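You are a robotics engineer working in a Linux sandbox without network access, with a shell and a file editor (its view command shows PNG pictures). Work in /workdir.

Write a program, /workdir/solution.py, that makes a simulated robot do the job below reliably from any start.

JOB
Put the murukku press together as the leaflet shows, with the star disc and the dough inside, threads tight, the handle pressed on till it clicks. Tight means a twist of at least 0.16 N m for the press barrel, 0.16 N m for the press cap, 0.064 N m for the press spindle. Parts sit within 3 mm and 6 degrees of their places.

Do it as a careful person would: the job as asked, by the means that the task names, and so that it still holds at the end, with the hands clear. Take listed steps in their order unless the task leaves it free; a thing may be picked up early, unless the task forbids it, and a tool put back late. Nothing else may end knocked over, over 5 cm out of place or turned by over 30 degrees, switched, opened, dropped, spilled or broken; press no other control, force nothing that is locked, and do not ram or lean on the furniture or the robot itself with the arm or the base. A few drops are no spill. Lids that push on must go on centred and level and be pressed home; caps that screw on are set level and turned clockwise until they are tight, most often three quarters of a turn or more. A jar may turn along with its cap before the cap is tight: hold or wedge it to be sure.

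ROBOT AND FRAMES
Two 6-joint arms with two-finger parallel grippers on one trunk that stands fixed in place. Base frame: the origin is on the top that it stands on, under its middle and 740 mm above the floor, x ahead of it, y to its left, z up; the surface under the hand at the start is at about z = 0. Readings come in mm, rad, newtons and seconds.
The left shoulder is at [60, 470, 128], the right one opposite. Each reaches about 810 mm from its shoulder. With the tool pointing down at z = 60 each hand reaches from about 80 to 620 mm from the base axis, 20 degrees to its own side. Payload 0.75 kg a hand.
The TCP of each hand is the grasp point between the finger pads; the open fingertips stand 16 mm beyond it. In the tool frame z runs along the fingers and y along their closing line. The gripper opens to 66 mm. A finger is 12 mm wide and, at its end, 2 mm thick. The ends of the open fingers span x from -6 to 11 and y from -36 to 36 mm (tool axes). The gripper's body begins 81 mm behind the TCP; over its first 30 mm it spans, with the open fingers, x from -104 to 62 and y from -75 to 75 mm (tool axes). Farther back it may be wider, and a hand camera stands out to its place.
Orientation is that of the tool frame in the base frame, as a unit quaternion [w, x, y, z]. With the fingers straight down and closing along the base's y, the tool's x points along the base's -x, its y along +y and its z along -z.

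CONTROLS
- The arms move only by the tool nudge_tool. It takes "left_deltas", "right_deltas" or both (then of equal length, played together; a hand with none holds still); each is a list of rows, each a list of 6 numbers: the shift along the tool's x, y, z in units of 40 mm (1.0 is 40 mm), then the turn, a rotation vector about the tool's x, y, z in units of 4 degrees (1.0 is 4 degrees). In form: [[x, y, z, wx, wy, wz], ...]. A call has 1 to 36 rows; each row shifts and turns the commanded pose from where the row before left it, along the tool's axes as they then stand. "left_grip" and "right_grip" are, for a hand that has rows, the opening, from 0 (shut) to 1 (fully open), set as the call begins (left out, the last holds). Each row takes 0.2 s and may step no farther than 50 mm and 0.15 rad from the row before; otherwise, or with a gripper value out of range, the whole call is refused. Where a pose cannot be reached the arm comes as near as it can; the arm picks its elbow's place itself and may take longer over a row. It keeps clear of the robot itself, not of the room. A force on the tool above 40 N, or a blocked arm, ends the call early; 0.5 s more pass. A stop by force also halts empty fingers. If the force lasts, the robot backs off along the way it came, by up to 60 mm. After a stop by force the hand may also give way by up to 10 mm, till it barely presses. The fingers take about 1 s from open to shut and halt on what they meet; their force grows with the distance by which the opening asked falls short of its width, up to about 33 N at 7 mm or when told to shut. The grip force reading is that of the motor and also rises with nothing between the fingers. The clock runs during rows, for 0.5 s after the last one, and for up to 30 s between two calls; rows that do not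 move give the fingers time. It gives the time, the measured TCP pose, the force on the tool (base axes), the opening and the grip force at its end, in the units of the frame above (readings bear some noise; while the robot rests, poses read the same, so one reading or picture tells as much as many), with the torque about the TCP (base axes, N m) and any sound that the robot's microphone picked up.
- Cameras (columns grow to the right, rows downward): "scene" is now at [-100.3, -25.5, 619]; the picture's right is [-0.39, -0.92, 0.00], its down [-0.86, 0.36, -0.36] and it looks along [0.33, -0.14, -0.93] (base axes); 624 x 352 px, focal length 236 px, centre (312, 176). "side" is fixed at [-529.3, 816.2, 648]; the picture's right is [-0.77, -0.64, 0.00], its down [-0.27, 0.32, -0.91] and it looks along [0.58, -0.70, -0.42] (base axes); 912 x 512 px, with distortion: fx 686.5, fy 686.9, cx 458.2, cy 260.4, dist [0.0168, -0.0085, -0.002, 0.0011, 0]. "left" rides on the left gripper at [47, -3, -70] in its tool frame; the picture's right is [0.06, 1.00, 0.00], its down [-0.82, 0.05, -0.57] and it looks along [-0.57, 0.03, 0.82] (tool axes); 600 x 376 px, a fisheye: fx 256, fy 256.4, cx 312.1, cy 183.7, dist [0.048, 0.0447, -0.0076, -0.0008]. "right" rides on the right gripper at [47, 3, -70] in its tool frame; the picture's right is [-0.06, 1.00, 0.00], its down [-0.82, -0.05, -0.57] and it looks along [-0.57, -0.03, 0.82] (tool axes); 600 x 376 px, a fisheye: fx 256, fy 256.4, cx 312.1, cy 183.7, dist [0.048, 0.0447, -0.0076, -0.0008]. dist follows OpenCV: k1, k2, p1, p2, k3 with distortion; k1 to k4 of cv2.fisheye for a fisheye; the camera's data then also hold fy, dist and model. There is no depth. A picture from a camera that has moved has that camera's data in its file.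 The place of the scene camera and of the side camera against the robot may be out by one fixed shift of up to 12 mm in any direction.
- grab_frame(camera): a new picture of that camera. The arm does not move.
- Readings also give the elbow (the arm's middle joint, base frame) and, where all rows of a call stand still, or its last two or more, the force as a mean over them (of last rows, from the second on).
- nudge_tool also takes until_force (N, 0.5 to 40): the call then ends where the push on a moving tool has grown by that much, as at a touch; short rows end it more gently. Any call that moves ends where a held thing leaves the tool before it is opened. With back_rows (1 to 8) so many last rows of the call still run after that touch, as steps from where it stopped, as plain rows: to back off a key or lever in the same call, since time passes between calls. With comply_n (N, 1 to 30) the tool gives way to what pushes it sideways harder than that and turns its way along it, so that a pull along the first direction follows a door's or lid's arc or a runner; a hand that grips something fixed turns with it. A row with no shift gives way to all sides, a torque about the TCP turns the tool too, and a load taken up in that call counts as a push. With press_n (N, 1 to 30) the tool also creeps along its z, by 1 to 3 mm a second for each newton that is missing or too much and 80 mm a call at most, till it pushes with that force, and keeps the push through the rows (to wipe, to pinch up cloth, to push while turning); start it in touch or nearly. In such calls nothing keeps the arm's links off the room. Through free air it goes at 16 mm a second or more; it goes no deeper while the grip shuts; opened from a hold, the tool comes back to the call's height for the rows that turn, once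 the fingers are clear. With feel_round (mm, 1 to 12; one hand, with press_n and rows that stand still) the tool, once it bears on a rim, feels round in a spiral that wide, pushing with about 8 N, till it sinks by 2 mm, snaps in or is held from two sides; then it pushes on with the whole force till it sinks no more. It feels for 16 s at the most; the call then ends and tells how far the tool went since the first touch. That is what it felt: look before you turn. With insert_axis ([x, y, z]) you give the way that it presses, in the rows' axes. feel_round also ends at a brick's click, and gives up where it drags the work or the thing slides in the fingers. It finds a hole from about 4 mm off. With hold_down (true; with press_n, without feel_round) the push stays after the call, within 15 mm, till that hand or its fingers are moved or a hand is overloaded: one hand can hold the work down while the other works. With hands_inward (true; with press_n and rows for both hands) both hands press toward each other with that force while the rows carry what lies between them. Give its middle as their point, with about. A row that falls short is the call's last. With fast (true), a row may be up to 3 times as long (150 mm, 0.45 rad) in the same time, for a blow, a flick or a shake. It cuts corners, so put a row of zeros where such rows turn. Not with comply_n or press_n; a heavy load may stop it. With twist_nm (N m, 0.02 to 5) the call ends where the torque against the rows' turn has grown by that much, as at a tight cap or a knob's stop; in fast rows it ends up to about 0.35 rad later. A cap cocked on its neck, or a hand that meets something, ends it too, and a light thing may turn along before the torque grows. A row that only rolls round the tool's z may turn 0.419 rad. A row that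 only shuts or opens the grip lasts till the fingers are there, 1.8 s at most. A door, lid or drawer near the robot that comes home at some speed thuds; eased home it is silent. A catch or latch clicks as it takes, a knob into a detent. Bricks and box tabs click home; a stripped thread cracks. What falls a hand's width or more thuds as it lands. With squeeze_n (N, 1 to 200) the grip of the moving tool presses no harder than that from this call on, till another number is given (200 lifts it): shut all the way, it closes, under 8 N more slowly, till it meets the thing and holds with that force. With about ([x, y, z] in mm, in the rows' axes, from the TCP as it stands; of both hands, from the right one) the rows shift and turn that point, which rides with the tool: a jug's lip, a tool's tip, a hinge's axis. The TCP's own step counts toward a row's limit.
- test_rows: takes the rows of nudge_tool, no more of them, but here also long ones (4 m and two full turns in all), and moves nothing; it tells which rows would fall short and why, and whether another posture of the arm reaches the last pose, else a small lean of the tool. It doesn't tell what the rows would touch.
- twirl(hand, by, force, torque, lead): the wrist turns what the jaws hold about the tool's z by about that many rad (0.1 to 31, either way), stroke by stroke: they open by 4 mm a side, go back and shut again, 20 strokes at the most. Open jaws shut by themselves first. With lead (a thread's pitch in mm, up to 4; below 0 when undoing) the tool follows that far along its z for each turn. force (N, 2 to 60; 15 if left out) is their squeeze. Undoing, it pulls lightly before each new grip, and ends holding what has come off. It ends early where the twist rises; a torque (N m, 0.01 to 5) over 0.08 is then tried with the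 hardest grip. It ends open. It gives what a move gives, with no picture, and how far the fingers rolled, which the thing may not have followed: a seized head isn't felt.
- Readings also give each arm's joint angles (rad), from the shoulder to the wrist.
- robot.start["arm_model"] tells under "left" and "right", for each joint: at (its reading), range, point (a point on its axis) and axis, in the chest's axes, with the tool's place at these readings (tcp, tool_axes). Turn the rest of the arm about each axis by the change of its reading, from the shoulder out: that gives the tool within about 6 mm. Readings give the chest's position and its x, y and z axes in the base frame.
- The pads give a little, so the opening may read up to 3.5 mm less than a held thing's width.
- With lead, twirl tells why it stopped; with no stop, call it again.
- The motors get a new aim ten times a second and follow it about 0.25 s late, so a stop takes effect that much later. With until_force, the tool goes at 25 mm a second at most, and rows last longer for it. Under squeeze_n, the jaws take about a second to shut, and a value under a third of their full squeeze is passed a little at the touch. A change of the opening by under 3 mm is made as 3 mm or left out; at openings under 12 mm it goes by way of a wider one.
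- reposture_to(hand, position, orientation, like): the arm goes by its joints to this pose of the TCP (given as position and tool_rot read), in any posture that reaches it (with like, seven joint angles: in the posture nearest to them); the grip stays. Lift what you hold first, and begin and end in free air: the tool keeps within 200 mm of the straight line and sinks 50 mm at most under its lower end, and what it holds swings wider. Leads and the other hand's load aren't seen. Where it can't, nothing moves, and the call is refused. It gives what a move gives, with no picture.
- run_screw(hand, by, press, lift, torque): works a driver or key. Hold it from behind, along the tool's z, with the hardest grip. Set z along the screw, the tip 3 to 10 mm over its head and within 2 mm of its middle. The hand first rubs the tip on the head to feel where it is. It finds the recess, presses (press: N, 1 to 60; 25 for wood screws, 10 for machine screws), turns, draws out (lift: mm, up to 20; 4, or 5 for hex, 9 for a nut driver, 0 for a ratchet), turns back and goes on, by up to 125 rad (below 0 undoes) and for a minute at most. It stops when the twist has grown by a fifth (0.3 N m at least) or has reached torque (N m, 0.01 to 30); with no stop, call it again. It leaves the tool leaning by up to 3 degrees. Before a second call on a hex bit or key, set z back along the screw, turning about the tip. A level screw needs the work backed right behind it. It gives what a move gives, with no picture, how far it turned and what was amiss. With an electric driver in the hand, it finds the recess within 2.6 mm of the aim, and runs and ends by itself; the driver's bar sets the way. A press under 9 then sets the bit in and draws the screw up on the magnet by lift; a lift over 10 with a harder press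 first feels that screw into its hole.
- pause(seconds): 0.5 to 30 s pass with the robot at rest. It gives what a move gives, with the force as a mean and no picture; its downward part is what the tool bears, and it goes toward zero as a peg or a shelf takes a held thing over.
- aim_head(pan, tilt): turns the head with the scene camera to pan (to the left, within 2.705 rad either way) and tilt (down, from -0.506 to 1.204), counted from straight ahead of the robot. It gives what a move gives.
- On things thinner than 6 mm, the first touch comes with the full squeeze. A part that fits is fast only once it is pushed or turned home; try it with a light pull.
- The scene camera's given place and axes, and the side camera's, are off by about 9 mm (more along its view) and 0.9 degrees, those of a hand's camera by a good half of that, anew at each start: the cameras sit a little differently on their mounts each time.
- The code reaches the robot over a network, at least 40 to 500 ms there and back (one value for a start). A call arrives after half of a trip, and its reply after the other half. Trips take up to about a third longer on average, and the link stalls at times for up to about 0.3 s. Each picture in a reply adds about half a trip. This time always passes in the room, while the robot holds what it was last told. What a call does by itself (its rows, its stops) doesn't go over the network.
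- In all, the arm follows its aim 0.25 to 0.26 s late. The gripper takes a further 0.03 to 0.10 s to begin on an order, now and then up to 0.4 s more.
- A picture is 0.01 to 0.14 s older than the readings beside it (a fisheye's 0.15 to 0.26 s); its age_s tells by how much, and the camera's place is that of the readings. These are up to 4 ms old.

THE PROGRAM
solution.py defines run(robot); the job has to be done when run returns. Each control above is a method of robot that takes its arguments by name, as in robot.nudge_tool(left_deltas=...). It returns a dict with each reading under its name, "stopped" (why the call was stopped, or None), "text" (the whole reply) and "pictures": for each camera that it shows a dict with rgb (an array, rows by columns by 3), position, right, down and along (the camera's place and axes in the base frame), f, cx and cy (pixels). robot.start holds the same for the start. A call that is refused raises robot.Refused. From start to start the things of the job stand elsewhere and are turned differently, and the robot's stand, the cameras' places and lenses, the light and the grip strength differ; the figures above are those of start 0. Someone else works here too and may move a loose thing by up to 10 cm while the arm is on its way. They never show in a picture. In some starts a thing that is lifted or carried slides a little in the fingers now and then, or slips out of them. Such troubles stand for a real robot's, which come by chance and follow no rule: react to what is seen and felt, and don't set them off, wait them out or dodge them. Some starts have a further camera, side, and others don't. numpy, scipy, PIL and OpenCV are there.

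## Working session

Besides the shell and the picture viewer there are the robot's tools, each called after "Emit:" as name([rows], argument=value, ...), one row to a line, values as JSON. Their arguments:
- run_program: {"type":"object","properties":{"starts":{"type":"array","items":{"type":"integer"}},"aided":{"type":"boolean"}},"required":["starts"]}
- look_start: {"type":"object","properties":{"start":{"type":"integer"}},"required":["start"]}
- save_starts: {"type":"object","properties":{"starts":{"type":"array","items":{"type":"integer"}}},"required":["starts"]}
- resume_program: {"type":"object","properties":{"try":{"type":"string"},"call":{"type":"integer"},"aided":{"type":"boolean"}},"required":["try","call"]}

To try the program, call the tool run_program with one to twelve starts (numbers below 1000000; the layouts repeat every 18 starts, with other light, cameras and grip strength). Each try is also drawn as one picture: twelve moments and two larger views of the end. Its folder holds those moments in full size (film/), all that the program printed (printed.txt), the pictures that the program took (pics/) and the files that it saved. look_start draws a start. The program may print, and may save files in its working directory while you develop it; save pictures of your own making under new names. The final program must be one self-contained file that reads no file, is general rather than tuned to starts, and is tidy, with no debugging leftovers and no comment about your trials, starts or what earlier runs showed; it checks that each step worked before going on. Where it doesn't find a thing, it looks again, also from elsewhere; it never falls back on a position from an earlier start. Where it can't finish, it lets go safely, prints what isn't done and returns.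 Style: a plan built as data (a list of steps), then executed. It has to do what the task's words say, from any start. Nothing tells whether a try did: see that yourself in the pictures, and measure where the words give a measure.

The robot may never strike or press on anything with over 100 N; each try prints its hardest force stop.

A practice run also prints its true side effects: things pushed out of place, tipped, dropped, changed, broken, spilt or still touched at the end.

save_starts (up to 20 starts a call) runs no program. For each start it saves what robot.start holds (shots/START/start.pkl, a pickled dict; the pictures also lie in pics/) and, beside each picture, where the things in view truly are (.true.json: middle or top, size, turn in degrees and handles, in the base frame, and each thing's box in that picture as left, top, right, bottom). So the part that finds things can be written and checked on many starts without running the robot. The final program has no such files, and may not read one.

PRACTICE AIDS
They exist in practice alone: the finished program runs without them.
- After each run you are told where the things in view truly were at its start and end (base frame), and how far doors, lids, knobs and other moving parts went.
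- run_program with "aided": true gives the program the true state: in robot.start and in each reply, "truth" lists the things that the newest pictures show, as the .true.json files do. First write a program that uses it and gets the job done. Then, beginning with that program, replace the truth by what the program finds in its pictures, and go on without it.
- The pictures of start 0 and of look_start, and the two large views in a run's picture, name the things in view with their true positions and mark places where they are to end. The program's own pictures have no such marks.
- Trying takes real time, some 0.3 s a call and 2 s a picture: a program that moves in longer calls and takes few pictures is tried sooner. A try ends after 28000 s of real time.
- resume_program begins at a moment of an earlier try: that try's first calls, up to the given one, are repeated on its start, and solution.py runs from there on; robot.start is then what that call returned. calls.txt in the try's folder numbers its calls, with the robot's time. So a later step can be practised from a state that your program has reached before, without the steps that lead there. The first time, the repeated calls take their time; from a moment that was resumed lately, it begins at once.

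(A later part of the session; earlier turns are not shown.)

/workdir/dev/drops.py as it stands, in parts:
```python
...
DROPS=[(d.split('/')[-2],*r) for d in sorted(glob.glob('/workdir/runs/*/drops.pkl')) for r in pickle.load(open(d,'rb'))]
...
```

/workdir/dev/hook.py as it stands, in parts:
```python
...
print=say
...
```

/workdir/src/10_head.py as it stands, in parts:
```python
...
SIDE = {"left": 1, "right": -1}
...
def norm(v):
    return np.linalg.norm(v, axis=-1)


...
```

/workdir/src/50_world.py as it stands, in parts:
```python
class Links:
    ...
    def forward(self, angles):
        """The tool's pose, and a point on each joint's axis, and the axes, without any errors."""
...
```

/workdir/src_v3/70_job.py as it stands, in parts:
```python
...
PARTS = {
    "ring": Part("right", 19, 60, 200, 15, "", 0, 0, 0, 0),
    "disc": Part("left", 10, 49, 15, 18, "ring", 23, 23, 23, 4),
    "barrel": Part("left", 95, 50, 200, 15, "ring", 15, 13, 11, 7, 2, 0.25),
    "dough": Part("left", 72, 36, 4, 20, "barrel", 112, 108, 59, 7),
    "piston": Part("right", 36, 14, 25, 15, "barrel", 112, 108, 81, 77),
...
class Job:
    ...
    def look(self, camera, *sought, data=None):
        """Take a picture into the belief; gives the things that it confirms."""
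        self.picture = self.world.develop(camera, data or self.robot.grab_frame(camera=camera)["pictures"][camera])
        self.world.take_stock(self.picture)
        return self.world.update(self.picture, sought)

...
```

```bash
cd /workdir && cat dev/hook.py dev/lib.py dev/sub.py dev/d1.py dev/drops.py dev/t_fall.py dev/t_end.py dev/t_grasp.py dev/t_init.py dev/show.sh build.py sheet.py
```

```text
import io as _io, os as _os, pickle as _pk, time as _time, traceback as _tb, builtins as _bi
_TN={'press foot ring':'ring','star disc':'disc','roll of dough':'dough','press piston':'piston','press barrel':'barrel','press cap':'cap','press spindle':'spindle','press handle':'handle','steel saucer':'saucer','spindle holder':'spindle holder','disc holder':'disc holder'}
np.set_printoptions(precision=1,suppress=True,linewidth=200)
class _P(_pk.Pickler):
    def persistent_id(s,o):
        if isinstance(o,type) and globals().get(o.__name__) is o: return ('c',o.__name__)
        if isinstance(o,Squashed): return ('q',float(o.scale[1]))
        if isinstance(o,Toppled): return ('t',next((k,toppled(k).index(o)) for k in LANDINGS if o.solids is SHAPES[k].solids))
        if isinstance(o,Shape): return ('s',next((k for k,v in SHAPES.items() if v is o),None))
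        if isinstance(o,Sight): return ('s',None)
        if isinstance(o,Recorder): return ('r',0)
class _U(_pk.Unpickler):
    def persistent_load(s,i): return globals()[i[1]] if i[0]=='c' else SHAPES.get(i[1]) if i[0]=='s' else Squashed(SHAPES['dough'],i[1]) if i[0]=='q' else (toppled(i[1])[0] if isinstance(i[1],str) else toppled(i[1][0])[i[1][1]]) if i[0]=='t' else s.robot
def dump(o,f):
    with open(f,'wb') as h: _P(h).dump(o)
def load(f,robot=None):
    u=_U(open(f,'rb')); u.robot=robot; return u.load()
class Recorder:
    def __init__(s,robot): s.real=robot; s.start=robot.start; s.Refused=robot.Refused; s.n=0; s.t=0; s.truth={}; s.log=open('calls.log','w'); s.note(robot.start); s.calls=[]
    def note(s,r):
        T=r.get('truth') or []
        for t in (T['things'] if isinstance(T,dict) else T):
            if t['name'] in _TN: s.truth[_TN[t['name']]]=(s.n,t)
    def __getattr__(s,name):
        def f(**k):
            try: r=getattr(s.real,name)(**k)
            except s.Refused as e: s.log.write(f'REFUSED {name} {e}\n'); raise
            s.n+=1; s.note(r); a={kk:(len(v) if 'deltas' in kk else np.round(v,2).tolist() if isinstance(v,(list,float)) else v) for kk,v in k.items()}
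            h=k.get('hand') or ('left' if 'left_deltas' in k else 'right'); s.t=r.get('time_s') or s.t
            keep={kk:v for kk,v in r.items() if kk not in('pictures','text','truth')}; s.calls.append((s.n,name,k,keep))
            known=('time_s','chest','head pan','left_','right_','left joints','right joints')
            extra=' | '.join(l for l in r['text'].split('\n') if l and not l.startswith(known)) if name!='grab_frame' else ''
            if name!='grab_frame':
                s.log.write(f"{s.n} {name[:5]} {str(a).replace('_deltas','').replace(chr(39),'')} t={r.get('time_s')} "+' '.join(f"{kk[0]}={r.get(h+'_'+kk)}".replace(', ',',') for kk in ('position','force','torque','width','gripper_force') if h+'_'+kk in r)+f" {extra}\n"); s.log.flush()
            return r
        return f
REC=None
_SIGHTS={}; _MATCH={}
_ee=Sight.edge_evidence
def _ee2(self,reach): _SIGHTS[self.thing.name]=self; return _ee(self,reach)
Sight.edge_evidence=_ee2
_se=Sight.search
def _se2(self,c):
    r=_se(self,c); _MATCH.setdefault(self.thing.name,[]).append((r[1],self.coverage)); return r
Sight.search=_se2
def _short(n): return n[:4]+'H'*('holder' in n)
_update=World.update
def _logged_update(self,picture,sought=()):
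    if REC is None: return _update(self,picture,sought)
    _os.makedirs('looks',exist_ok=True); name=f'looks/{REC.n:03d}_{picture.camera}'
    maps,picture.maps=picture.maps,{}
    t,c=picture.tones,picture.colour; picture.tones=picture.colour=None
    dump((self,picture,[t.name for t in sought]),name+'.pkl'); picture.maps,picture.tones,picture.colour=maps,t,c
    _SIGHTS.clear(); _MATCH.clear(); was={t:t.own for t in self.known()}
    cam=self.camera(picture); before=cam.pose; found=_update(self,picture,sought); d=before.step_to(cam.pose)
    im=cv2.resize((255*(picture.rgb[...,::-1]/255.)**.8).astype(np.uint8),None,fx=2,fy=2,interpolation=cv2.INTER_CUBIC)
    o=[]
    for t in found:
        s=_SIGHTS[t.name]
        for u in picture.project((cam.pose.inv()@t.pose)@s.X): cv2.circle(im,tuple(int(v) for v in np.round(u*2+.5)),1,(0,255,0),-1)
        n,T=REC.truth.get(t.name,(-1,None)); e=''
        if n==REC.n and 'holder' not in t.name and t.name!='saucer': e='['+','.join(f'{v:.1f}' for v in t.pose@(T['size'][2]/2*EZ)-T['centre'])+']'
        mv=was[t].step_to(t.own); big=norm(mv[:3])>4 or norm(mv[3:])>3*DEG
        o.append(f"{_short(t.name)}:{s.fitting:.2f}{e}"+(f"MOVED{mv[:3].round().astype(int).tolist()}{(mv[3:]/DEG).round().astype(int).tolist()}".replace(' ','') if big else ''))
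    cv2.imwrite(name+'.jpg',im)
    miss=[f"{_short(n)}(m{m[-1][0]:.2f},c{m[-1][1]:.1f}{',f%.2f'%_SIGHTS[n].fitting if n in _SIGHTS else ''}){'!'*self[n].missed}" for n,m in _MATCH.items() if n in self.things and self[n] not in found]
    REC.log.write(f"   LOOK {name[6:]} d={norm(d[:3]):.1f}/{norm(d[3:])/DEG:.1f} {' '.join(o)}{' MISS '+' '.join(miss) if miss else ''}\n"); REC.log.flush()
    return found
World.update=_logged_update
def note(*a):
    REC.log.write(f'>>> @{REC.n} '+' '.join(map(str,a))+'\n'); REC.log.flush()
def say(*a):
    _bi.print(f'@{REC.n}',*[x if 'Traceback' in str(x) or 'File' in str(x) else str(x)[:90] for x in a]); note(*a)
print=say
def ty(*names): return ' '.join(f"{n[:4]}@{REC.truth[n][0]} {[int(v) for v in REC.truth[n][1]['centre'][:2]]} yaw{REC.truth[n][1]['yaw']:.0f} z{REC.truth[n][1]['foot_top_z'][0]:.0f} t{REC.truth[n][1]['tilt']}" for n in names if n in REC.truth)
def _traced(name):
    f=getattr(Job,name)
    def g(self,*a,**k):
        r=f(self,*a,**k); W=self.world
        t=next((W[x] if isinstance(x,str) else x for x in a if isinstance(x,(str,Thing))),None)
        e=f"{t.name} est{self.in_press(t).p} t{t.pose.tilt/DEG:.1f} y{self.in_press(t).yaw/DEG:.0f} turned={self.turned.get(t,0):.2f}" if t else ''
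        note(name,e,'|',ty(*dict.fromkeys([t.name if t else 'ring','ring']))); return r
    setattr(Job,name,g)
for _n in ('make_room','fetch','bring','inspect','set_on','grip_in_press','stroke','tighten','press_home','take_off'):
    _traced(_n)
_so=Job.star_offset
def _so2(self):
    r=_so(self); note('star',round(r,2)); return r
Job.star_offset=_so2
_carry_out=carry_out
def carry_out(job,title,*a):
    job.picture=None; dump((job,[s[0] for s in PLAN].index(title)),f'state_{REC.n}.pkl'); note('STEP',title,f't={REC.t} cpu={_time.process_time():.0f}')
    return _carry_out(job,title,*a)
_run=run
RESUME=None
def run(robot):
    global REC
    REC=robot=Recorder(robot)
    try:
        if RESUME:
            job,first=load(RESUME,robot); REC.n=int(RESUME.split('_')[-1][:-4])
            for step in PLAN[first:]:
                if not carry_out(job,*step): job.give_up(); say('GAVE UP'); break
        else: _run(robot)
        note('END',f't={REC.t} cpu={_time.process_time():.0f}')
    except Exception:
        say(_tb.format_exc()[-700:])
    finally:
        _pk.dump(REC.calls,open('calls.pkl','wb'))
import glob,sys,pickle,json,time
for _f in sorted(glob.glob('/workdir/src/*.py')): exec(compile(open(_f).read(),_f,'exec'))
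np.set_printoptions(precision=2,suppress=True,linewidth=170)
TN={'press foot ring':'ring','star disc':'disc','roll of dough':'dough','press piston':'piston','press barrel':'barrel','press cap':'cap','press spindle':'spindle','press handle':'handle','steel saucer':'saucer','spindle holder':'spindle holder','disc holder':'disc holder','murukku press leaflet':'leaflet'}
def truth(T):
    o={}
    for t in T:
        if t['name'] in TN:
            n=TN[t['name']]; p=np.array([*t['centre'][:2],t['foot_top_z'][0]]); y=t['yaw']*DEG
            if n=='leaflet': y+=np.pi/2; p=p-82*heading(y)
            o[n]=upright(p,y)
    return o
def start_truth(st):
    return truth([t for f in glob.glob(f'/workdir/shots/{st}/pics/*.true.json') for t in json.load(open(f))['things']])
def draw(W,pic,sights=None,scale=2,patches=False):
    im=cv2.resize((255*(pic.rgb[...,::-1]/255.)**.75).astype(np.uint8),None,fx=scale,fy=scale,interpolation=cv2.INTER_CUBIC)
    for s in (W.sights if sights is None else sights):
        v=s.camera.pose.inv()@s.thing.pose
        for u in pic.project(v@s.X): cv2.circle(im,tuple(np.round((u+.5)*scale-.5).astype(int)),1,(0,255,0),-1)
        if patches:
            for k,(m,p) in enumerate(s.patches):
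                for u in pic.project(v@p): cv2.circle(im,tuple(np.round((u+.5)*scale-.5).astype(int)),1,[(0,0,255),(255,0,255),(255,255,0),(0,255,255)][k%4],-1)
    return im
_h=open('/workdir/dev/hook.py').read(); exec(_h[:_h.index('REC=None')])
def look(run,n):
    """world before the fit, the picture, and the truth of that call"""
    d=sorted(glob.glob(f'/workdir/runs/{run}*'))[0]; W,pic,things=load(glob.glob(f'{d}/looks/{int(n):03d}_*.pkl')[0])
    p=Picture.__new__(Picture); p.__dict__.update(pic.__dict__)
    im=p.rgb.astype(np.float32); r,g,b=np.moveaxis(cv2.GaussianBlur(im,(0,0),0.7),2,0)
    p.tones=np.dstack([(r+g+b)/3,r-b,g-(r+b)/2]); p.colour=np.dstack([np.log((r+4)/(g+4)),np.log((b+4)/(g+4)),np.log(g+4)])-p.table_colour
    return W,p
def looks(run):
    d=sorted(glob.glob(f'/workdir/runs/{run}*'))[0]; return sorted((int(f.split('/')[-1].split('_')[0]),f.split('_')[-1][:-4]) for f in glob.glob(d+'/looks/*.pkl'))
def polar(W,pic,pose,z,r0,r1,ppm=20):
    """plane z of a thing, unwrapped; the angle begins at the side away from the camera"""
    cam=W.camera(pic).pose; e=pose.local(cam.p); a=np.arctan2(e[1],e[0])+np.pi+np.linspace(0,2*np.pi,720)
    r=np.arange(r0,r1,1/ppm)[:,None]; X=np.stack([r*np.cos(a),r*np.sin(a),0*r*a+z],-1)
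    im=pic.sample(pic.rgb[...,::-1].copy(),pic.project(cam.local(pose@X)),cv2.INTER_CUBIC).copy()
    for k in range(int(np.ceil(r0)),int(r1)+1):
        y=int((k-r0)*ppm); im[y:y+1,::12]=(0,255,0); cv2.putText(im,str(k),(2,y+4),0,.35,(0,255,255),1)
    return im
Thing.fallen=False
class _Robot:
    start=None
def job_at(run,n):
    W,p=look(run,n); j=Job.__new__(Job); j.world=W; j.robot=_Robot(); j.arms={s:Arm(j.robot,W,s) for s in SIDE}
    j.left,j.right,j.ring=j.arms['left'],j.arms['right'],W['ring']; j.wedged=None; j.turned={}; j.origins={}; j.picture=p
    return j
def sub(f,*pairs):
    s=open('/workdir/'+f).read()
    for a,b in pairs:
        assert a in s,(f,a)
        s=s.replace(a,b)
    open('/workdir/'+f,'w').write(s)
def cut(f,a,b,new):
    s=open('/workdir/'+f).read(); i=s.index(a); j=s.index(b,i) if b else len(s)
    open('/workdir/'+f,'w').write(s[:i]+new+s[j:])
def run(robot):
    """drop every part once, while it is carried toward the ring, and picture where it lands"""
    global REC
    REC=robot=Recorder(robot); job=Job(robot); W=job.world; out=[]
    rng=np.random.default_rng(int(abs(robot.start['left_position'][0])*10))
    job.survey(); World.take_stock=lambda s,p:None
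    for name in ('handle','spindle','piston','cap','dough','barrel','disc','ring'):
        t=W[name]
        try:
            arm=job.fetch(t); p=arm.hand.pose; part=PARTS[name]
            to=np.r_[job.ring.pose.p[:2] if name!='ring' else p.p[:2]+40,part.entry+22+part.grasp+(60 if name=='ring' else 0)]
            share=rng.uniform(0.05,0.55); mid=p.p+(to-p.p)*share; d=unit(to-p.p)
            if share>0.12: arm.travel(Pose(mid,p.R))
            q=arm.links.read; goal=arm.angles_for(Pose(mid+d*rng.uniform(5,40),p.R)); arm.hand.release(); h=t.pose.p[2]
            arm.send([arm.command+(goal-q)*s for s in (.3,.6,1,1)],**{arm.side+'_grip':1.0})
            last=t.pose.p; t.base=None; t.parent=W.belief
            arm.slide(arm.hand.pose.raised(30),free=False); job.park(arm); job.look('scene'); n0=REC.n; n,T=REC.truth[name]; c=np.array(T['centre']); ns=[n0]
            try:
                for z in (150,90):
                    poses=[hand_at((c[0],c[1],z+c[2]*(z<100)),y) for y in YAWS]; arm.travel(arm.choose({p:[p] for p in poses})); job.look(arm.side); ns.append(REC.n)
            except Failed as e: pass
            n,T=REC.truth[name]; c=np.array(T['centre'])
            _bi.print(name,f"h{h:.0f} went {norm(c[:2]-last[:2]):.0f} z{c[2]:.0f} t{T['tilt']} {ns}",'' if n>=n0 else 'UNSEEN'); out.append((name,ns,T,last))
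            arm.slide(arm.hand.pose.raised(50),free=False)
        except (Failed,robot.Refused) as e:
            say(name,e)
            with contextlib.suppress(Failed,robot.Refused): job.recover()
    _pk.dump(out,open('drops.pkl','wb'))
exec(open('/workdir/dev/lib.py').read())
DROPS=[(d.split('/')[-2],*r) for d in sorted(glob.glob('/workdir/runs/*/drops.pkl')) for r in pickle.load(open(d,'rb'))]
def crop(W,p,c,mm=75,size=220):
    X=W.camera(p).pose.local(np.array(c,float)); u=p.project(X); r=mm*p.focal[0]/norm(X); s=size/2/r
    M=np.array([[s,0,size/2-s*u[0]],[0,s,size/2-s*u[1]]]); return cv2.warpAffine(p.rgb[...,::-1].copy(),M,(size,size),flags=cv2.INTER_CUBIC),M
def grid(ims,cols,f='/workdir/v/a.png'):
    ims=ims+[ims[0]*0]*(-len(ims)%cols); cv2.imwrite(f,np.vstack([np.hstack(ims[k:k+cols]) for k in range(0,len(ims),cols)]))
if __name__=='__main__':
    ims=[]
    for run,name,ns,T,last in DROPS:
        if name in sys.argv[1].split(',') and T['tilt']>3:
            for n in ns[:int(sys.argv[2])]:
                W,p=look(run,n); im,_=crop(W,p,T['centre']); cv2.putText(im,f"{run[9:]} {n} t{T['tilt']}",(3,12),0,.45,(0,255,255),1); ims.append(im)
    grid(ims,6)
__name__='x'
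exec(open('/workdir/dev/drops.py').read())
DROPS.append(('026_start1','cap',[236,241,243],{'centre':[0,0,13],'tilt':180},None))
LOG=[]
_s=Sight.search
def s2(self,c):
    r=_s(self,c); LOG.append((self,(r[1],self.colour_match(r[0][None])[0],norm((self.po@Pose().moved(r[0])@self.sh.middle-T['centre'])[:2])<15 if self.sh else 0))); return r
Sight.search=s2
_i=Sight.__init__
def i2(self,thing,picture,camera,blockers,shape=None,pose=None): _i(self,thing,picture,camera,blockers,shape,pose); self.sh=shape; self.po=pose
Sight.__init__=i2
ims=[]; names=sys.argv[1].split(',')
for run,name,ns,T,last in DROPS:
    if name not in names or ('-t' in sys.argv and T['tilt']<4): continue
    o=[]; pose=None if last is None else upright((*last[:2],0)); shape=SHAPES[name]; t0=time.time()
    for k,n in enumerate(ns):
        W,p=look(run,n); t=W[name]
        if pose is None: pose=t.pose; T['centre']=t.middle
        t.shape=shape; t.put(pose,spread(6,6,3)); t.as_found=t.missed=t.fallen=True; t.enclosed=False
        W.fit(p,[x for x in W.known() if x is not t and x.shape.outlines],W.blockers(p,[t]))
        LOG.clear(); W.seek_again(t,p,(250,200,60)[k]); sc={}
        for s,m in LOG:
            if s.sh is not None: sc.setdefault(round(s.sh.rest.tilt/DEG),[]).append(m)
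        seen=W.fit(p,[t],W.blockers(p)); s=Sight(t,p,W.camera(p),W.blockers(p))
        if k==0: off=np.array([2.5,1,0])
        e=t.middle-T['centre']-off
        o.append(f"{'ok' if seen else 'NO'} e{norm(e[:2]):.0f},{e[2]:.0f} t{t.pose.tilt/DEG:.0f} "+','.join(f"{a}:"+'/'.join(f'{x[0]:.2f}c{x[1]*10:.0f}{"*"*int(x[2])}' for x in sorted(v)[::-1][:2]) for a,v in sc.items() if max(v)[0]>1.1))
        pose,shape=t.pose,t.shape
        if k<2 and T['tilt']>3:
            im,M=crop(W,p,t.middle,70)
            for u in p.project((W.camera(p).pose.inv()@t.pose)@s.X): cv2.circle(im,tuple(np.round(M@np.r_[u,1]).astype(int)),1,(0,255,0),-1)
            ims.append(im)
    print(run[9:],name,f"T{T['tilt']}",' | '.join(o),f'{time.time()-t0:.0f}s',flush=True)
if ims: grid(ims,6)
__name__='x'
exec(open('/workdir/dev/drops.py').read())
W,p=look('027_start0',59); L=W.hands['right'].links
for q in (np.zeros(6)+[0,0,1.5,0,0,0],np.array([0.3,.1,1.5,.7,1.2,0.3])):
    tool,pts,ax=L.forward(q); print(pts.round(1).tolist(),ax.round(2).tolist(),tool.local(pts[4]),tool.R[:,2])
def grooves(p,view,zs):
    e=view.inv().p; a=np.arctan2(e[1],e[0])+np.linspace(-0.9,0.9,25)
    o=[]
    for z0 in zs:
        z=z0+np.arange(-5,5.1,0.5); X=np.stack(np.broadcast_arrays(25.3*np.cos(a)[:,None],25.3*np.sin(a)[:,None],z[None]),-1)
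        u=p.project(view@X); g=p.sample(p.colour[...,2].copy(),u); ok=p.shows(u).all(1)
        d=abs(g[:,6:]+g[:,:-6]-2*g[:,3:-3])[ok]; o.append(d.mean(0).max() if ok.any() else np.nan)
    return np.array(o)
for run,name,ns,T,last in DROPS:
    if name!='barrel' or T['tilt']<50: continue
    for n in ns:
        W,p=look(run,n); t=W[name]; t.shape=SHAPES[name]; t.put(upright(np.r_[T['centre'][:2],0]),spread(6,6,3)); t.as_found=t.missed=t.fallen=True
        W.fit(p,[x for x in W.known() if x is not t and x.shape.outlines],W.blockers(p,[t])); W.discover(t,p,T['centre'],60)
        g=grooves(p,W.camera(p).pose.inv()@t.pose,(70.5,89.5,34.5,15.5))
        print(run,n,p.camera,t.pose.R[:2,2],(100*g).round(1))
exec(open('/workdir/dev/t_wedge.py').read().split('def swept')[0])
def fake(job):
    for arm in job.arms.values():
        def drive(path,free=True,arm=arm): arm.links.read=path[-1]
        def grip(w,sq=200,arm=arm): arm.hand.width=max(w,0); return w
        arm.drive=drive; arm.grip=grip
    return job
if __name__=='__main__':
  for st in map(int,sys.argv[1:]):
    job=fake(world(st)); W=job.world; t0=time.time(); o=[]
    for a in job.arms.values(): job.park(a)
    for n in PARTS:
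        t=W[n]; op=min(PARTS[n].width+26,66)
        try:
            arm,goal=job.choose_grasp(t,op); g=t.pose.inv()@goal(0); arm.grip(op)
            s=f"{n[:4]}:{arm.side[0]}{180-g.tilt/DEG:.0f}"
            if goal(0).p[2] < 80 and arm.has_room(goal(150 - goal(0).p[2]), 15): arm.travel(goal(150 - goal(0).p[2]))
            else: s+='-'*int(goal(0).p[2]<80)
            arm.travel(goal(45)); arm.slide(goal(0)); s+=f"/{arm.gaps(arm.links.read,W.obstacles(arm.hand,[t]))[1:].min():.0f}"
            arm.slide(goal(0).raised(PARTS[n].lift+15)); o.append(s)
        except Failed as e: o.append(f'{n} FAIL {e}')
    print(st,' '.join(o),f'{time.time()-t0:.0f}s')
exec(open('/workdir/dev/lib.py').read())
for st in map(int,sys.argv[1:]):
    S=pickle.load(open(f'/workdir/shots/{st}/start.pkl','rb')); t0=time.time()
    W=World(S); pic=W.develop('scene',S['pictures']['scene']); W.take_stock(pic); seen=W.update(pic); T=start_truth(st)
    off=np.median([W[n].pose.p-T[n].p for n in T if W[n].base and n!='leaflet'],axis=0)
    bad=[f"{n}:{(W[n].pose.p-T[n].p-off).round()}" if W[n].base else f"{n}:NONE" for n in T if not W[n].base or norm(W[n].pose.p-T[n].p-off)>9]
    print(st,f'{time.time()-t0:.1f}s',bad,'unseen',[t.name for t in W.known() if t not in seen and t.name!='leaflet'],'missed',[t.name for t in W.known() if t.missed])
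#!/bin/bash
# show.sh run from to [width]
awk -v a=$2 -v b=$3 '{n=-1; if($1 ~ /^[0-9]+$/) n=$1+0; else if($1=="LOOK"){split($2,x,"_"); n=x[1]+0} else if($1==">>>") n=substr($2,2)+0; if(n>=a&&n<=b) print}' $(ls -d /workdir/runs/$1* | head -1)/calls.log | sed -E 's/ (discH|spinH|sauc):[0-9.]+//g; s/ t=\[[^]]*\]//; s/nudge //; s/squeeze_n/sq/; s/^   LOOK /  L/' | cut -c1-${4:-230}
#!/usr/bin/env python3
"""build.py [dev-file ...]: concatenate src/*.py (and development add-ons) into solution.py"""
import sys,glob
parts=[open(f).read().strip('\n') for f in sorted(glob.glob('src/*.py'))+sys.argv[1:]]
open('solution.py','w').write('\n\n\n'.join(parts)+'\n')
#!/usr/bin/env python3
"""sheet.py run n1 n2 ... [-c cols] [-s scale] [-r]: montage of look overlays (or raw pictures) into v/a.png"""
import sys,glob,cv2,numpy as np
a=sys.argv[1:]; cols,sc,raw=3,.5,False
for f in('-c','-s'):
    if f in a:
        i=a.index(f); v=float(a[i+1]); del a[i:i+2]
        if f=='-c': cols=int(v)
        else: sc=v
run=sorted(glob.glob(f'/workdir/runs/{a[0]}*'))[0]; ims=[]
for n in a[1:]:
    n,_,box=n.partition('@'); f=glob.glob(f'{run}/looks/{int(n):03d}_*.jpg')[0]; im=cv2.imread(f)[:752,:1200]
    im=cv2.copyMakeBorder(im,0,752-im.shape[0],0,0,cv2.BORDER_CONSTANT)
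    if box: x0,y0,x1,y1=[2*int(v) for v in box.split(',')]; im=im[y0:y1,x0:x1]
    im=cv2.resize(im,None,fx=sc,fy=sc,interpolation=cv2.INTER_AREA if sc<1 else cv2.INTER_CUBIC); cv2.putText(im,f.split('/')[-1][:-4],(4,14),0,.5,(0,255,255),1); ims.append(im)
h,w=max(i.shape[0] for i in ims),max(i.shape[1] for i in ims)
ims=[cv2.copyMakeBorder(i,0,h-i.shape[0],0,w-i.shape[1],cv2.BORDER_CONSTANT) for i in ims]
ims+=[ims[0]*0]*(-len(ims)%cols)
cv2.imwrite('/workdir/v/a.png',np.vstack([np.hstack(ims[k:k+cols]) for k in range(0,len(ims),cols)]))
```

View /workdir/start0/pics/000_scene.png

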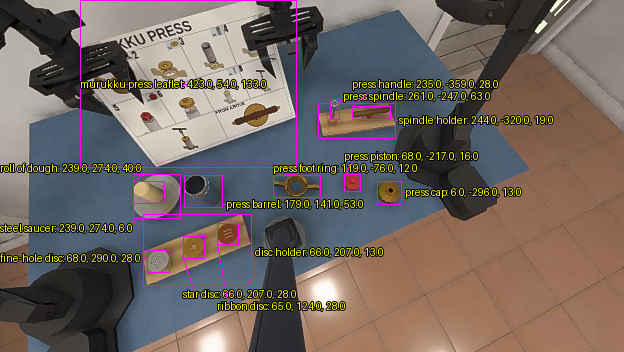

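View /workdir/start0/pics/000_side.png

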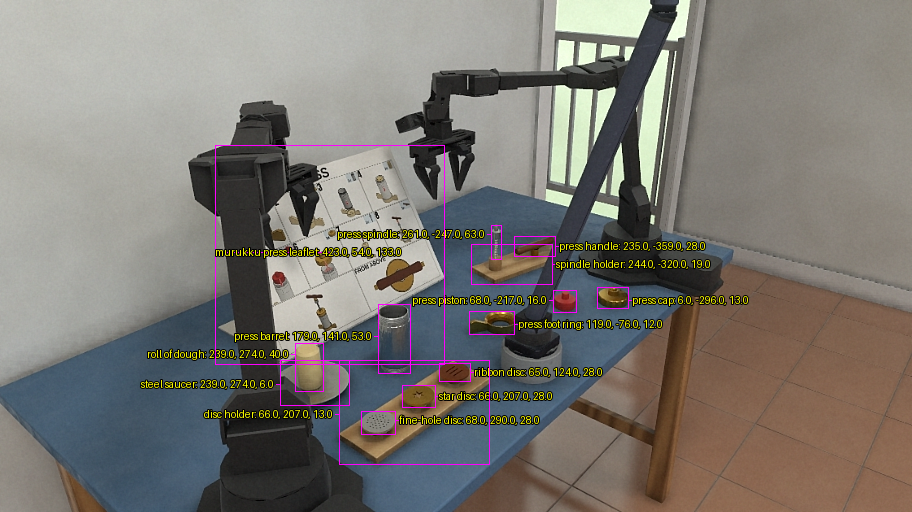

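```bash
cd /workdir && cp -r src src_v4 && cat > /tmp/a.py <<'E'
__name__='x'
exec(open('/workdir/dev/drops.py').read())
import scipy; print(scipy.__version__)
for n in PARTS: print(n,[(T['tilt'],int(norm(np.array(T['centre'][:2])-last[:2]))) for r,name,ns,T,last in DROPS if name==n])
W,p=look('027_start0',59)
for s in SIDE:
    L=W.hands[s].links
    tool,pts,ax=L.forward(np.array([0,0,1.5708,0,0,0.])); print(s,pts.round(1).tolist(),ax.round(2).tolist(),tool.p,tool.R.round(2).tolist())
E
python3 /tmp/a.py; grep -h "slipped" runs/02[5-8]*/printed.txt; cat dev/t_wedge.py | head -14; ls runs | tail -30 | tr '\n' ' '
```

```text
1.16.1
ring [(0, 20), (0, 28), (0, 22), (0, 43), (180, 68), (0, 20)]
disc [(22, 5), (16, 24), (0, 38), (73, 10), (0, 34)]
barrel [(82, 90), (90, 48), (0, 30), (90, 138), (90, 105), (90, 73)]
dough [(0, 1), (90, 74), (0, 29), (90, 75), (0, 30), (0, 61)]
piston [(0, 28), (0, 9), (0, 22), (0, 19), (0, 58), (0, 21)]
cap [(0, 13), (20, 29), (0, 58), (0, 7), (0, 19), (0, 34)]
spindle [(95, 27), (84, 35), (94, 24), (84, 164), (84, 36)]
handle [(0, 34), (90, 95), (90, 85), (90, 143), (0, 34), (0, 32)]
left [[59.9, 470.0, 80.1], [59.9, 470.0, 128.1], [119.4, 470.0, 428.2], [319.4, 470.0, 428.2], [419.4, 470.1, 428.2], [524.2, 470.0, 428.2]] [[0.0, 0.0, -1.0], [-0.0, 1.0, 0.0], [-0.0, 1.0, 0.0], [-1.0, -0.0, -0.0], [-0.0, 1.0, 0.0], [-1.0, -0.0, -0.0]] [619.2 470.1 428.3] [[0.0, -0.0, 1.0], [-0.0, 1.0, 0.0], [-1.0, -0.0, 0.0]]
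right [[59.9, -470.0, 80.1], [59.9, -470.0, 128.1], [119.4, -470.0, 428.1], [319.4, -470.0, 428.1], [419.5, -470.0, 428.1], [524.2, -470.0, 428.0]] [[0.0, 0.0, 1.0], [-0.0, 1.0, 0.0], [-0.0, 1.0, -0.0], [1.0, 0.0, -0.0], [-0.0, 1.0, 0.0], [1.0, 0.0, -0.0]] [ 619.2 -469.9  428.1] [[0.0, -0.0, 1.0], [0.0, 1.0, 0.0], [-1.0, 0.0, 0.0]]
@444 set the handle onto the spindle: the handle slipped out of the right hand
@26 stand the ring where both hands reach it: the ring slipped out of the right hand
@110 set the barrel into the ring: the barrel slipped out of the left hand
@232 set the cap onto the barrel: the cap slipped out of the right hand
@269 set the cap onto the barrel: the cap slipped out of the right hand
@26 stand the ring where both hands reach it: the ring slipped out of the right hand
@136 tighten the barrel: the barrel slipped out of the right hand
@154 put the dough into the barrel: the dough slipped out of the left hand
@247 set the cap onto the barrel: the cap slipped out of the right hand
exec(open('/workdir/dev/lib.py').read())
LAY=pickle.load(open('/workdir/dev/layouts.pkl','rb'))
S=pickle.load(open('/workdir/shots/0/start.pkl','rb'))
class Rb: start=S
def world(st,drop=()):
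    job=Job(Rb()); W=job.world
    T=start_truth(st)
    for n,(p,R) in LAY[st].items():
        if n in drop: continue
        W[n].put(T[n] if n in T and n!='leaflet' and 'holder' not in n else Pose(p+T['ring'].p-LAY[st]['ring'][0],R),spread(1))
    return job
def swept(width):
    return Shape(0,[Tube(0,norm(np.maximum(abs(b.low),abs(b.high))[:2]),-b.high[2],-b.low[2]) for b in hand_shape(width).solids])
def wedge_poses(job,arm,height):
023_start13 023_start2 024_start0 024_start13 024_start2 024_start5 025_start0 025_start13 025_start2 025_start5 026_start1 026_start10 026_start3 026_start4 026_start6 026_start7 026_start8 026_start9 027_start0 027_start11 027_start3 027_start5 027_start8 027_start9 028_start11 028_start12 028_start14 028_start15 028_start16 028_start17 
```

```bash
cd /workdir && export OMP_NUM_THREADS=1 && (python3 dev/t_fall.py barrel,spindle,handle > /tmp/f1.txt 2>&1 & python3 dev/t_fall.py dough,cap,ring,disc > /tmp/f2.txt 2>&1; wait); cut -c1-250 /tmp/f1.txt /tmp/f2.txt
```

```text
0 handle T0 NO e35,-12 t0  | ok e1,0 t13 0:1.59c9*/1.51c9* | ok e2,0 t9 0:1.54c9*/1.47c8* 4s
0 spindle T95 ok e21,42 t3  | NO e21,42 t3 85:1.47c10*/1.47c10* | ok e6,-6 t86 85:1.48c10*/1.45c10* 2s
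0 barrel T82 ok e9,-1 t88 90:1.35c10*/1.33c10* | ok e3,-3 t97 0:1.20c10/0.97c9,90:1.32c10*/1.32c10* | ok e3,-3 t97 90:1.33c10*/1.33c10* 4s
11 handle T90 ok e2,-0 t90 0:1.44c9*/1.44c9*,90:1.55c9*/1.55c9* | ok e1,-0 t90 0:1.63c10*/1.54c9*,90:1.75c10*/1.75c10* | ok e1,-0 t90 0:1.60c10*/1.48c9*,90:1.76c10*/1.74c10* 5s
11 spindle T84 ok e22,39 t6  | ok e1,-1 t85 85:1.65c10*/1.64c10* | ok e1,-1 t85 85:1.60c10*/1.60c10* 2s
11 barrel T90 ok e1,-1 t90 0:1.22c8/1.06c8,90:1.41c10*/1.37c10* | ok e1,-0 t90 0:1.13c9/0.97c10,90:1.53c10*/1.49c10* | ok e1,-0 t90 0:1.20c7/1.19c7,90:1.50c10*/1.47c10* 4s
3 handle T90 ok e9,7 t0 0:1.53c10*/1.53c9*,90:1.57c9*/1.56c9* | ok e5,-0 t90 0:1.46c9*/1.44c9*,90:1.72c10*/1.72c10* | ok e5,-0 t90 0:1.34c8*/1.34c8*,90:1.71c10*/1.71c10* 5s
3 spindle T94 ok e32,35 t6  | ok e3,-1 t91 85:1.58c10*/1.57c10* | ok e4,-1 t90 85:1.53c10*/1.52c10* 2s
3 barrel T0 ok e4,-1 t0 0:1.46c10*/1.46c10*,90:1.22c10/1.20c10 | ok e13,-5 t9 0:1.74c9*/1.66c10* | ok e13,-2 t9 0:1.73c10*/1.57c10* 3s
5 handle T90 ok e4,0 t91 0:1.26c8/1.26c8,90:1.50c9*/1.48c9* | ok e4,-0 t90 0:1.36c9*/1.35c8*,90:1.61c9*/1.61c9* | ok e3,-0 t90 0:1.25c8*/1.25c8*,90:1.56c9*/1.55c9* 5s
5 barrel T90 ok e2,1 t92 0:1.12c7/0.96c9,90:1.26c10*/1.24c10* | ok e2,-1 t89 90:1.27c9*/1.26c9* | ok e3,4 t94 90:1.29c9*/1.27c9* 4s
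8 handle T0 ok e2,-3 t6 0:1.30c9*/1.29c9*,90:1.15c8*/1.14c8* | ok e2,-1 t10 0:1.59c9*/1.50c9*,90:1.14c7*/0.99c7* | ok e2,-1 t16 0:1.58c9*/1.54c9*,90:1.14c7*/0.98c7* 4s
8 spindle T84 NO e162,42 t0  | ok e1,-3 t84 85:1.58c10*/1.57c10* | ok e1,-1 t82 85:1.54c10*/1.54c10* 3s
8 barrel T90 ok e2,0 t93 90:1.42c10*/1.36c10* | ok e1,-0 t90 90:1.36c10*/1.35c10* | ok e1,-3 t93 90:1.35c10*/1.34c10* 4s
9 handle T0 ok e3,-5 t5 0:1.40c9*/1.40c9*,90:1.24c8/1.22c8* | ok e1,-1 t7 0:1.56c9*/1.54c9* | ok e1,-0 t9 0:1.58c9*/1.57c9* 4s
9 spindle T84 ok e28,46 t3  | ok e1,-1 t80 85:1.61c10*/1.53c10* | ok e2,-1 t85 85:1.47c10*/1.47c10* 3s
9 barrel T90 ok e2,1 t90 90:1.40c10*/1.39c10* | ok e2,-0 t90 90:1.31c10*/1.31c10* | ok e2,-2 t91 90:1.34c10*/1.34c10* 4s
0 cap T0 ok e6,0 t0 0:1.76c10*/1.74c10*,90:1.24c9/1.17c9,150:1.65c9*/1.65c9*,180:1.76c10*/1.76c10* | ok e5,-0 t0 0:1.74c9*/1.74c9*,90:1.12c9*/1.10c9,150:1.47c8*/1.45c9*,180:1.66c9*/1.66c9* | ok e6,-0 t0 0:1.86c10*/1.85c10*,90:1.19c10/1.07c8*,150:1.47
0 dough T0 ok e5,1 t2 0:1.68c9*/1.68c9*,90:1.58c10*/1.49c10* | ok e4,-0 t8 0:1.46c9*/1.30c9*,90:1.23c9*/1.22c8* | NO e4,-0 t8 90:1.11c9/1.09c8 4s
0 disc T22 ok e3,-7 t19 0:1.72c9*/1.71c10*,70:1.42c10/1.35c7* | ok e4,-2 t23 0:1.86c10*/1.84c10*,70:1.68c9*/1.65c9* | ok e4,-0 t23 0:1.85c10*/1.84c10*,70:1.51c9*/1.44c9* 3s
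0 ring T0 ok e8,4 t180 0:1.54c8*/1.54c8*,180:1.65c9*/1.65c9* | ok e4,-4 t0 0:1.90c10*/1.90c10*,180:1.80c10*/1.77c10* | ok e4,-4 t0 0:1.86c10*/1.85c10*,180:1.66c10*/1.62c10* 4s
11 cap T20 ok e1,-9 t180 0:1.53c9*/1.52c9*,90:1.30c10/1.29c9,150:1.50c10*/1.47c10*,180:1.59c10*/1.59c10* | ok e3,-9 t180 0:1.60c9*/1.60c9*,90:1.11c9*/1.10c9,150:1.55c10*/1.55c10*,180:1.67c10*/1.66c10* | ok e3,-9 t179 0:1.53c10*/1.53c10*,90:1.21c10*/1
11 dough T90 ok e2,-1 t90 0:1.35c9*/1.35c9*,90:1.71c10*/1.70c10* | ok e2,-1 t90 90:1.73c10*/1.72c10* | ok e2,-1 t88 90:1.73c10*/1.72c10* 4s
11 disc T16 ok e3,-2 t22 0:1.65c9*/1.65c9*,70:1.62c9/1.51c9 | ok e3,5 t26 0:1.82c9*/1.80c9*,70:1.69c8*/1.57c9* | ok e2,0 t16 0:1.80c9*/1.80c9*,70:1.32c7*/1.18c8* 3s
11 ring T0 ok e5,4 t180 0:1.45c8*/1.43c8*,180:1.53c9*/1.53c9* | ok e1,-4 t0 0:1.79c10*/1.78c10*,180:1.68c10*/1.68c10* | ok e1,-4 t0 0:1.79c10*/1.78c10*,180:1.58c10*/1.56c10* 4s
3 cap T0 ok e3,-0 t0 0:1.72c10*/1.72c10*,90:1.31c10/1.26c9,150:1.62c9*/1.62c9*,180:1.73c10*/1.73c10* | ok e3,-0 t0 0:1.82c10*/1.82c10*,90:1.21c10/1.11c9,150:1.61c9*/1.60c9*,180:1.76c10*/1.76c10* | ok e3,-0 t0 0:1.77c10*/1.76c10*,90:1.20c10/1.02c8*,15
3 dough T0 ok e8,-17 t124 0:1.70c9*/1.70c9*,90:1.67c10*/1.55c9* | ok e3,0 t0 0:1.68c10*/1.68c10*,90:1.24c9*/1.18c9* | ok e3,-0 t0 0:1.65c10*/1.65c10*,90:1.23c9*/1.17c10* 4s
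3 ring T0 ok e7,4 t180 0:1.62c9*/1.62c9*,180:1.67c10*/1.65c10* | ok e3,-4 t0 0:1.84c10*/1.82c10*,180:1.77c10*/1.76c10* | ok e3,-4 t0 0:1.85c10*/1.83c10*,180:1.47c9*/1.43c9* 4s
5 cap T0 ok e3,0 t0 0:1.67c10*/1.67c10*,90:1.25c9/1.20c9,150:1.57c9*/1.53c9*,180:1.70c10*/1.70c10* | ok e3,-0 t0 0:1.79c10*/1.79c10*,90:1.15c10/1.10c10,150:1.52c9*/1.48c9*,180:1.65c10*/1.65c10* | ok e3,-0 t0 0:1.81c10*/1.80c10*,90:1.22c10/1.17c10*,15
5 dough T90 ok e3,-1 t90 0:1.16c8*/1.16c8*,90:1.67c10*/1.67c10* | ok e1,-1 t90 90:1.67c10*/1.65c10* | ok e1,-1 t90 90:1.62c10*/1.62c10* 4s
5 disc T0 ok e2,6 t24 0:1.46c9*/1.43c9*,70:1.47c9/1.40c9 | ok e2,-1 t2 0:1.72c9*/1.72c9*,70:1.77c10*/1.57c9* | ok e3,-0 t28 0:1.65c9*/1.64c9*,70:1.35c8*/1.34c10* 3s
5 ring T0 ok e7,4 t180 0:1.36c8*/1.35c8*,180:1.46c9*/1.46c9* | ok e2,-4 t0 0:1.81c9*/1.81c9*,180:1.70c10*/1.68c10* | ok e2,-4 t0 0:1.76c9*/1.74c9*,180:1.56c10*/1.54c10* 4s
8 cap T0 ok e1,0 t0 0:1.72c10*/1.72c10*,90:1.22c9/1.20c9,150:1.62c9*/1.62c9*,180:1.70c10*/1.69c10* | ok e2,-0 t0 0:1.74c9*/1.74c9*,90:1.18c9/1.11c9,150:1.49c8*/1.49c8*,180:1.62c9*/1.61c9* | ok e2,-0 t0 0:1.81c10*/1.81c10*,90:1.20c10/1.06c9,150:1.47c9
8 dough T0 ok e2,-0 t0 0:1.63c9*/1.63c9*,90:1.55c10*/1.53c10* | ok e1,-0 t0 0:1.64c9*/1.63c9*,90:1.15c9*/1.15c8* | ok e1,-0 t0 0:1.61c9*/1.61c9*,90:1.18c9*/1.12c9* 4s
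8 disc T73 ok e103,-4 t78 0:1.28c6/1.27c6,70:1.42c9/1.41c10 | ok e137,-14 t14 0:1.34c7/1.20c7,70:1.25c10/1.17c9 | ok e136,-11 t8 0:1.27c8/1.27c8,70:1.14c10/1.12c8 3s
8 ring T180 ok e2,4 t180 0:1.28c7*/1.28c7*,180:1.64c9*/1.64c9* | ok e1,4 t180 0:1.76c9*/1.74c9*,180:1.86c10*/1.85c10* | ok e2,4 t180 0:1.29c5*/1.26c5*,180:1.85c10*/1.85c10* 4s
9 cap T0 ok e2,-0 t0 0:1.78c10*/1.78c10*,90:1.33c10/1.24c9,150:1.65c9*/1.65c9*,180:1.77c10*/1.77c10* | ok e2,-0 t0 0:1.68c8*/1.68c8*,90:1.27c9/1.11c9,150:1.41c8*/1.38c9*,180:1.62c9*/1.60c9* | ok e2,-0 t0 0:1.81c10*/1.80c10*,90:1.18c10/1.13c9,150:1.48
9 dough T0 ok e13,-16 t102 0:1.57c9*/1.56c9*,90:1.55c10*/1.53c10* | ok e2,-1 t0 0:1.60c10*/1.60c10*,90:1.21c9*/1.17c9 | ok e2,-0 t0 0:1.59c10*/1.58c10*,90:1.18c10*/1.16c9* 4s
9 disc T0 ok e196,9 t73 0:1.44c9*/1.42c7,70:1.62c10/1.56c10 | ok e2,-0 t3 0:1.66c8*/1.66c8*,70:1.30c10*/1.21c8 | ok e2,0 t4 0:1.69c9*/1.69c9*,70:1.40c10*/1.17c10* 3s
9 ring T0 ok e7,4 t180 0:1.56c9*/1.56c9*,180:1.62c9*/1.61c9* | ok e1,-4 t0 0:1.85c10*/1.85c10*,180:1.78c10*/1.73c10* | ok e1,-4 t0 0:1.87c10*/1.86c10*,180:1.70c10*/1.68c10* 4s
1 cap T180 ok e5,-2 t180 0:1.66c10*/1.65c10*,90:1.19c9/1.00c8,150:1.73c10*/1.73c10*,180:1.82c10*/1.82c10* | ok e6,-2 t180 0:1.64c10*/1.63c10*,150:1.68c10*/1.68c10*,180:1.82c10*/1.81c10* | ok e5,-2 t180 0:1.45c10*/1.44c10*,90:1.11c9/1.08c8,150:1.61c9*
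```

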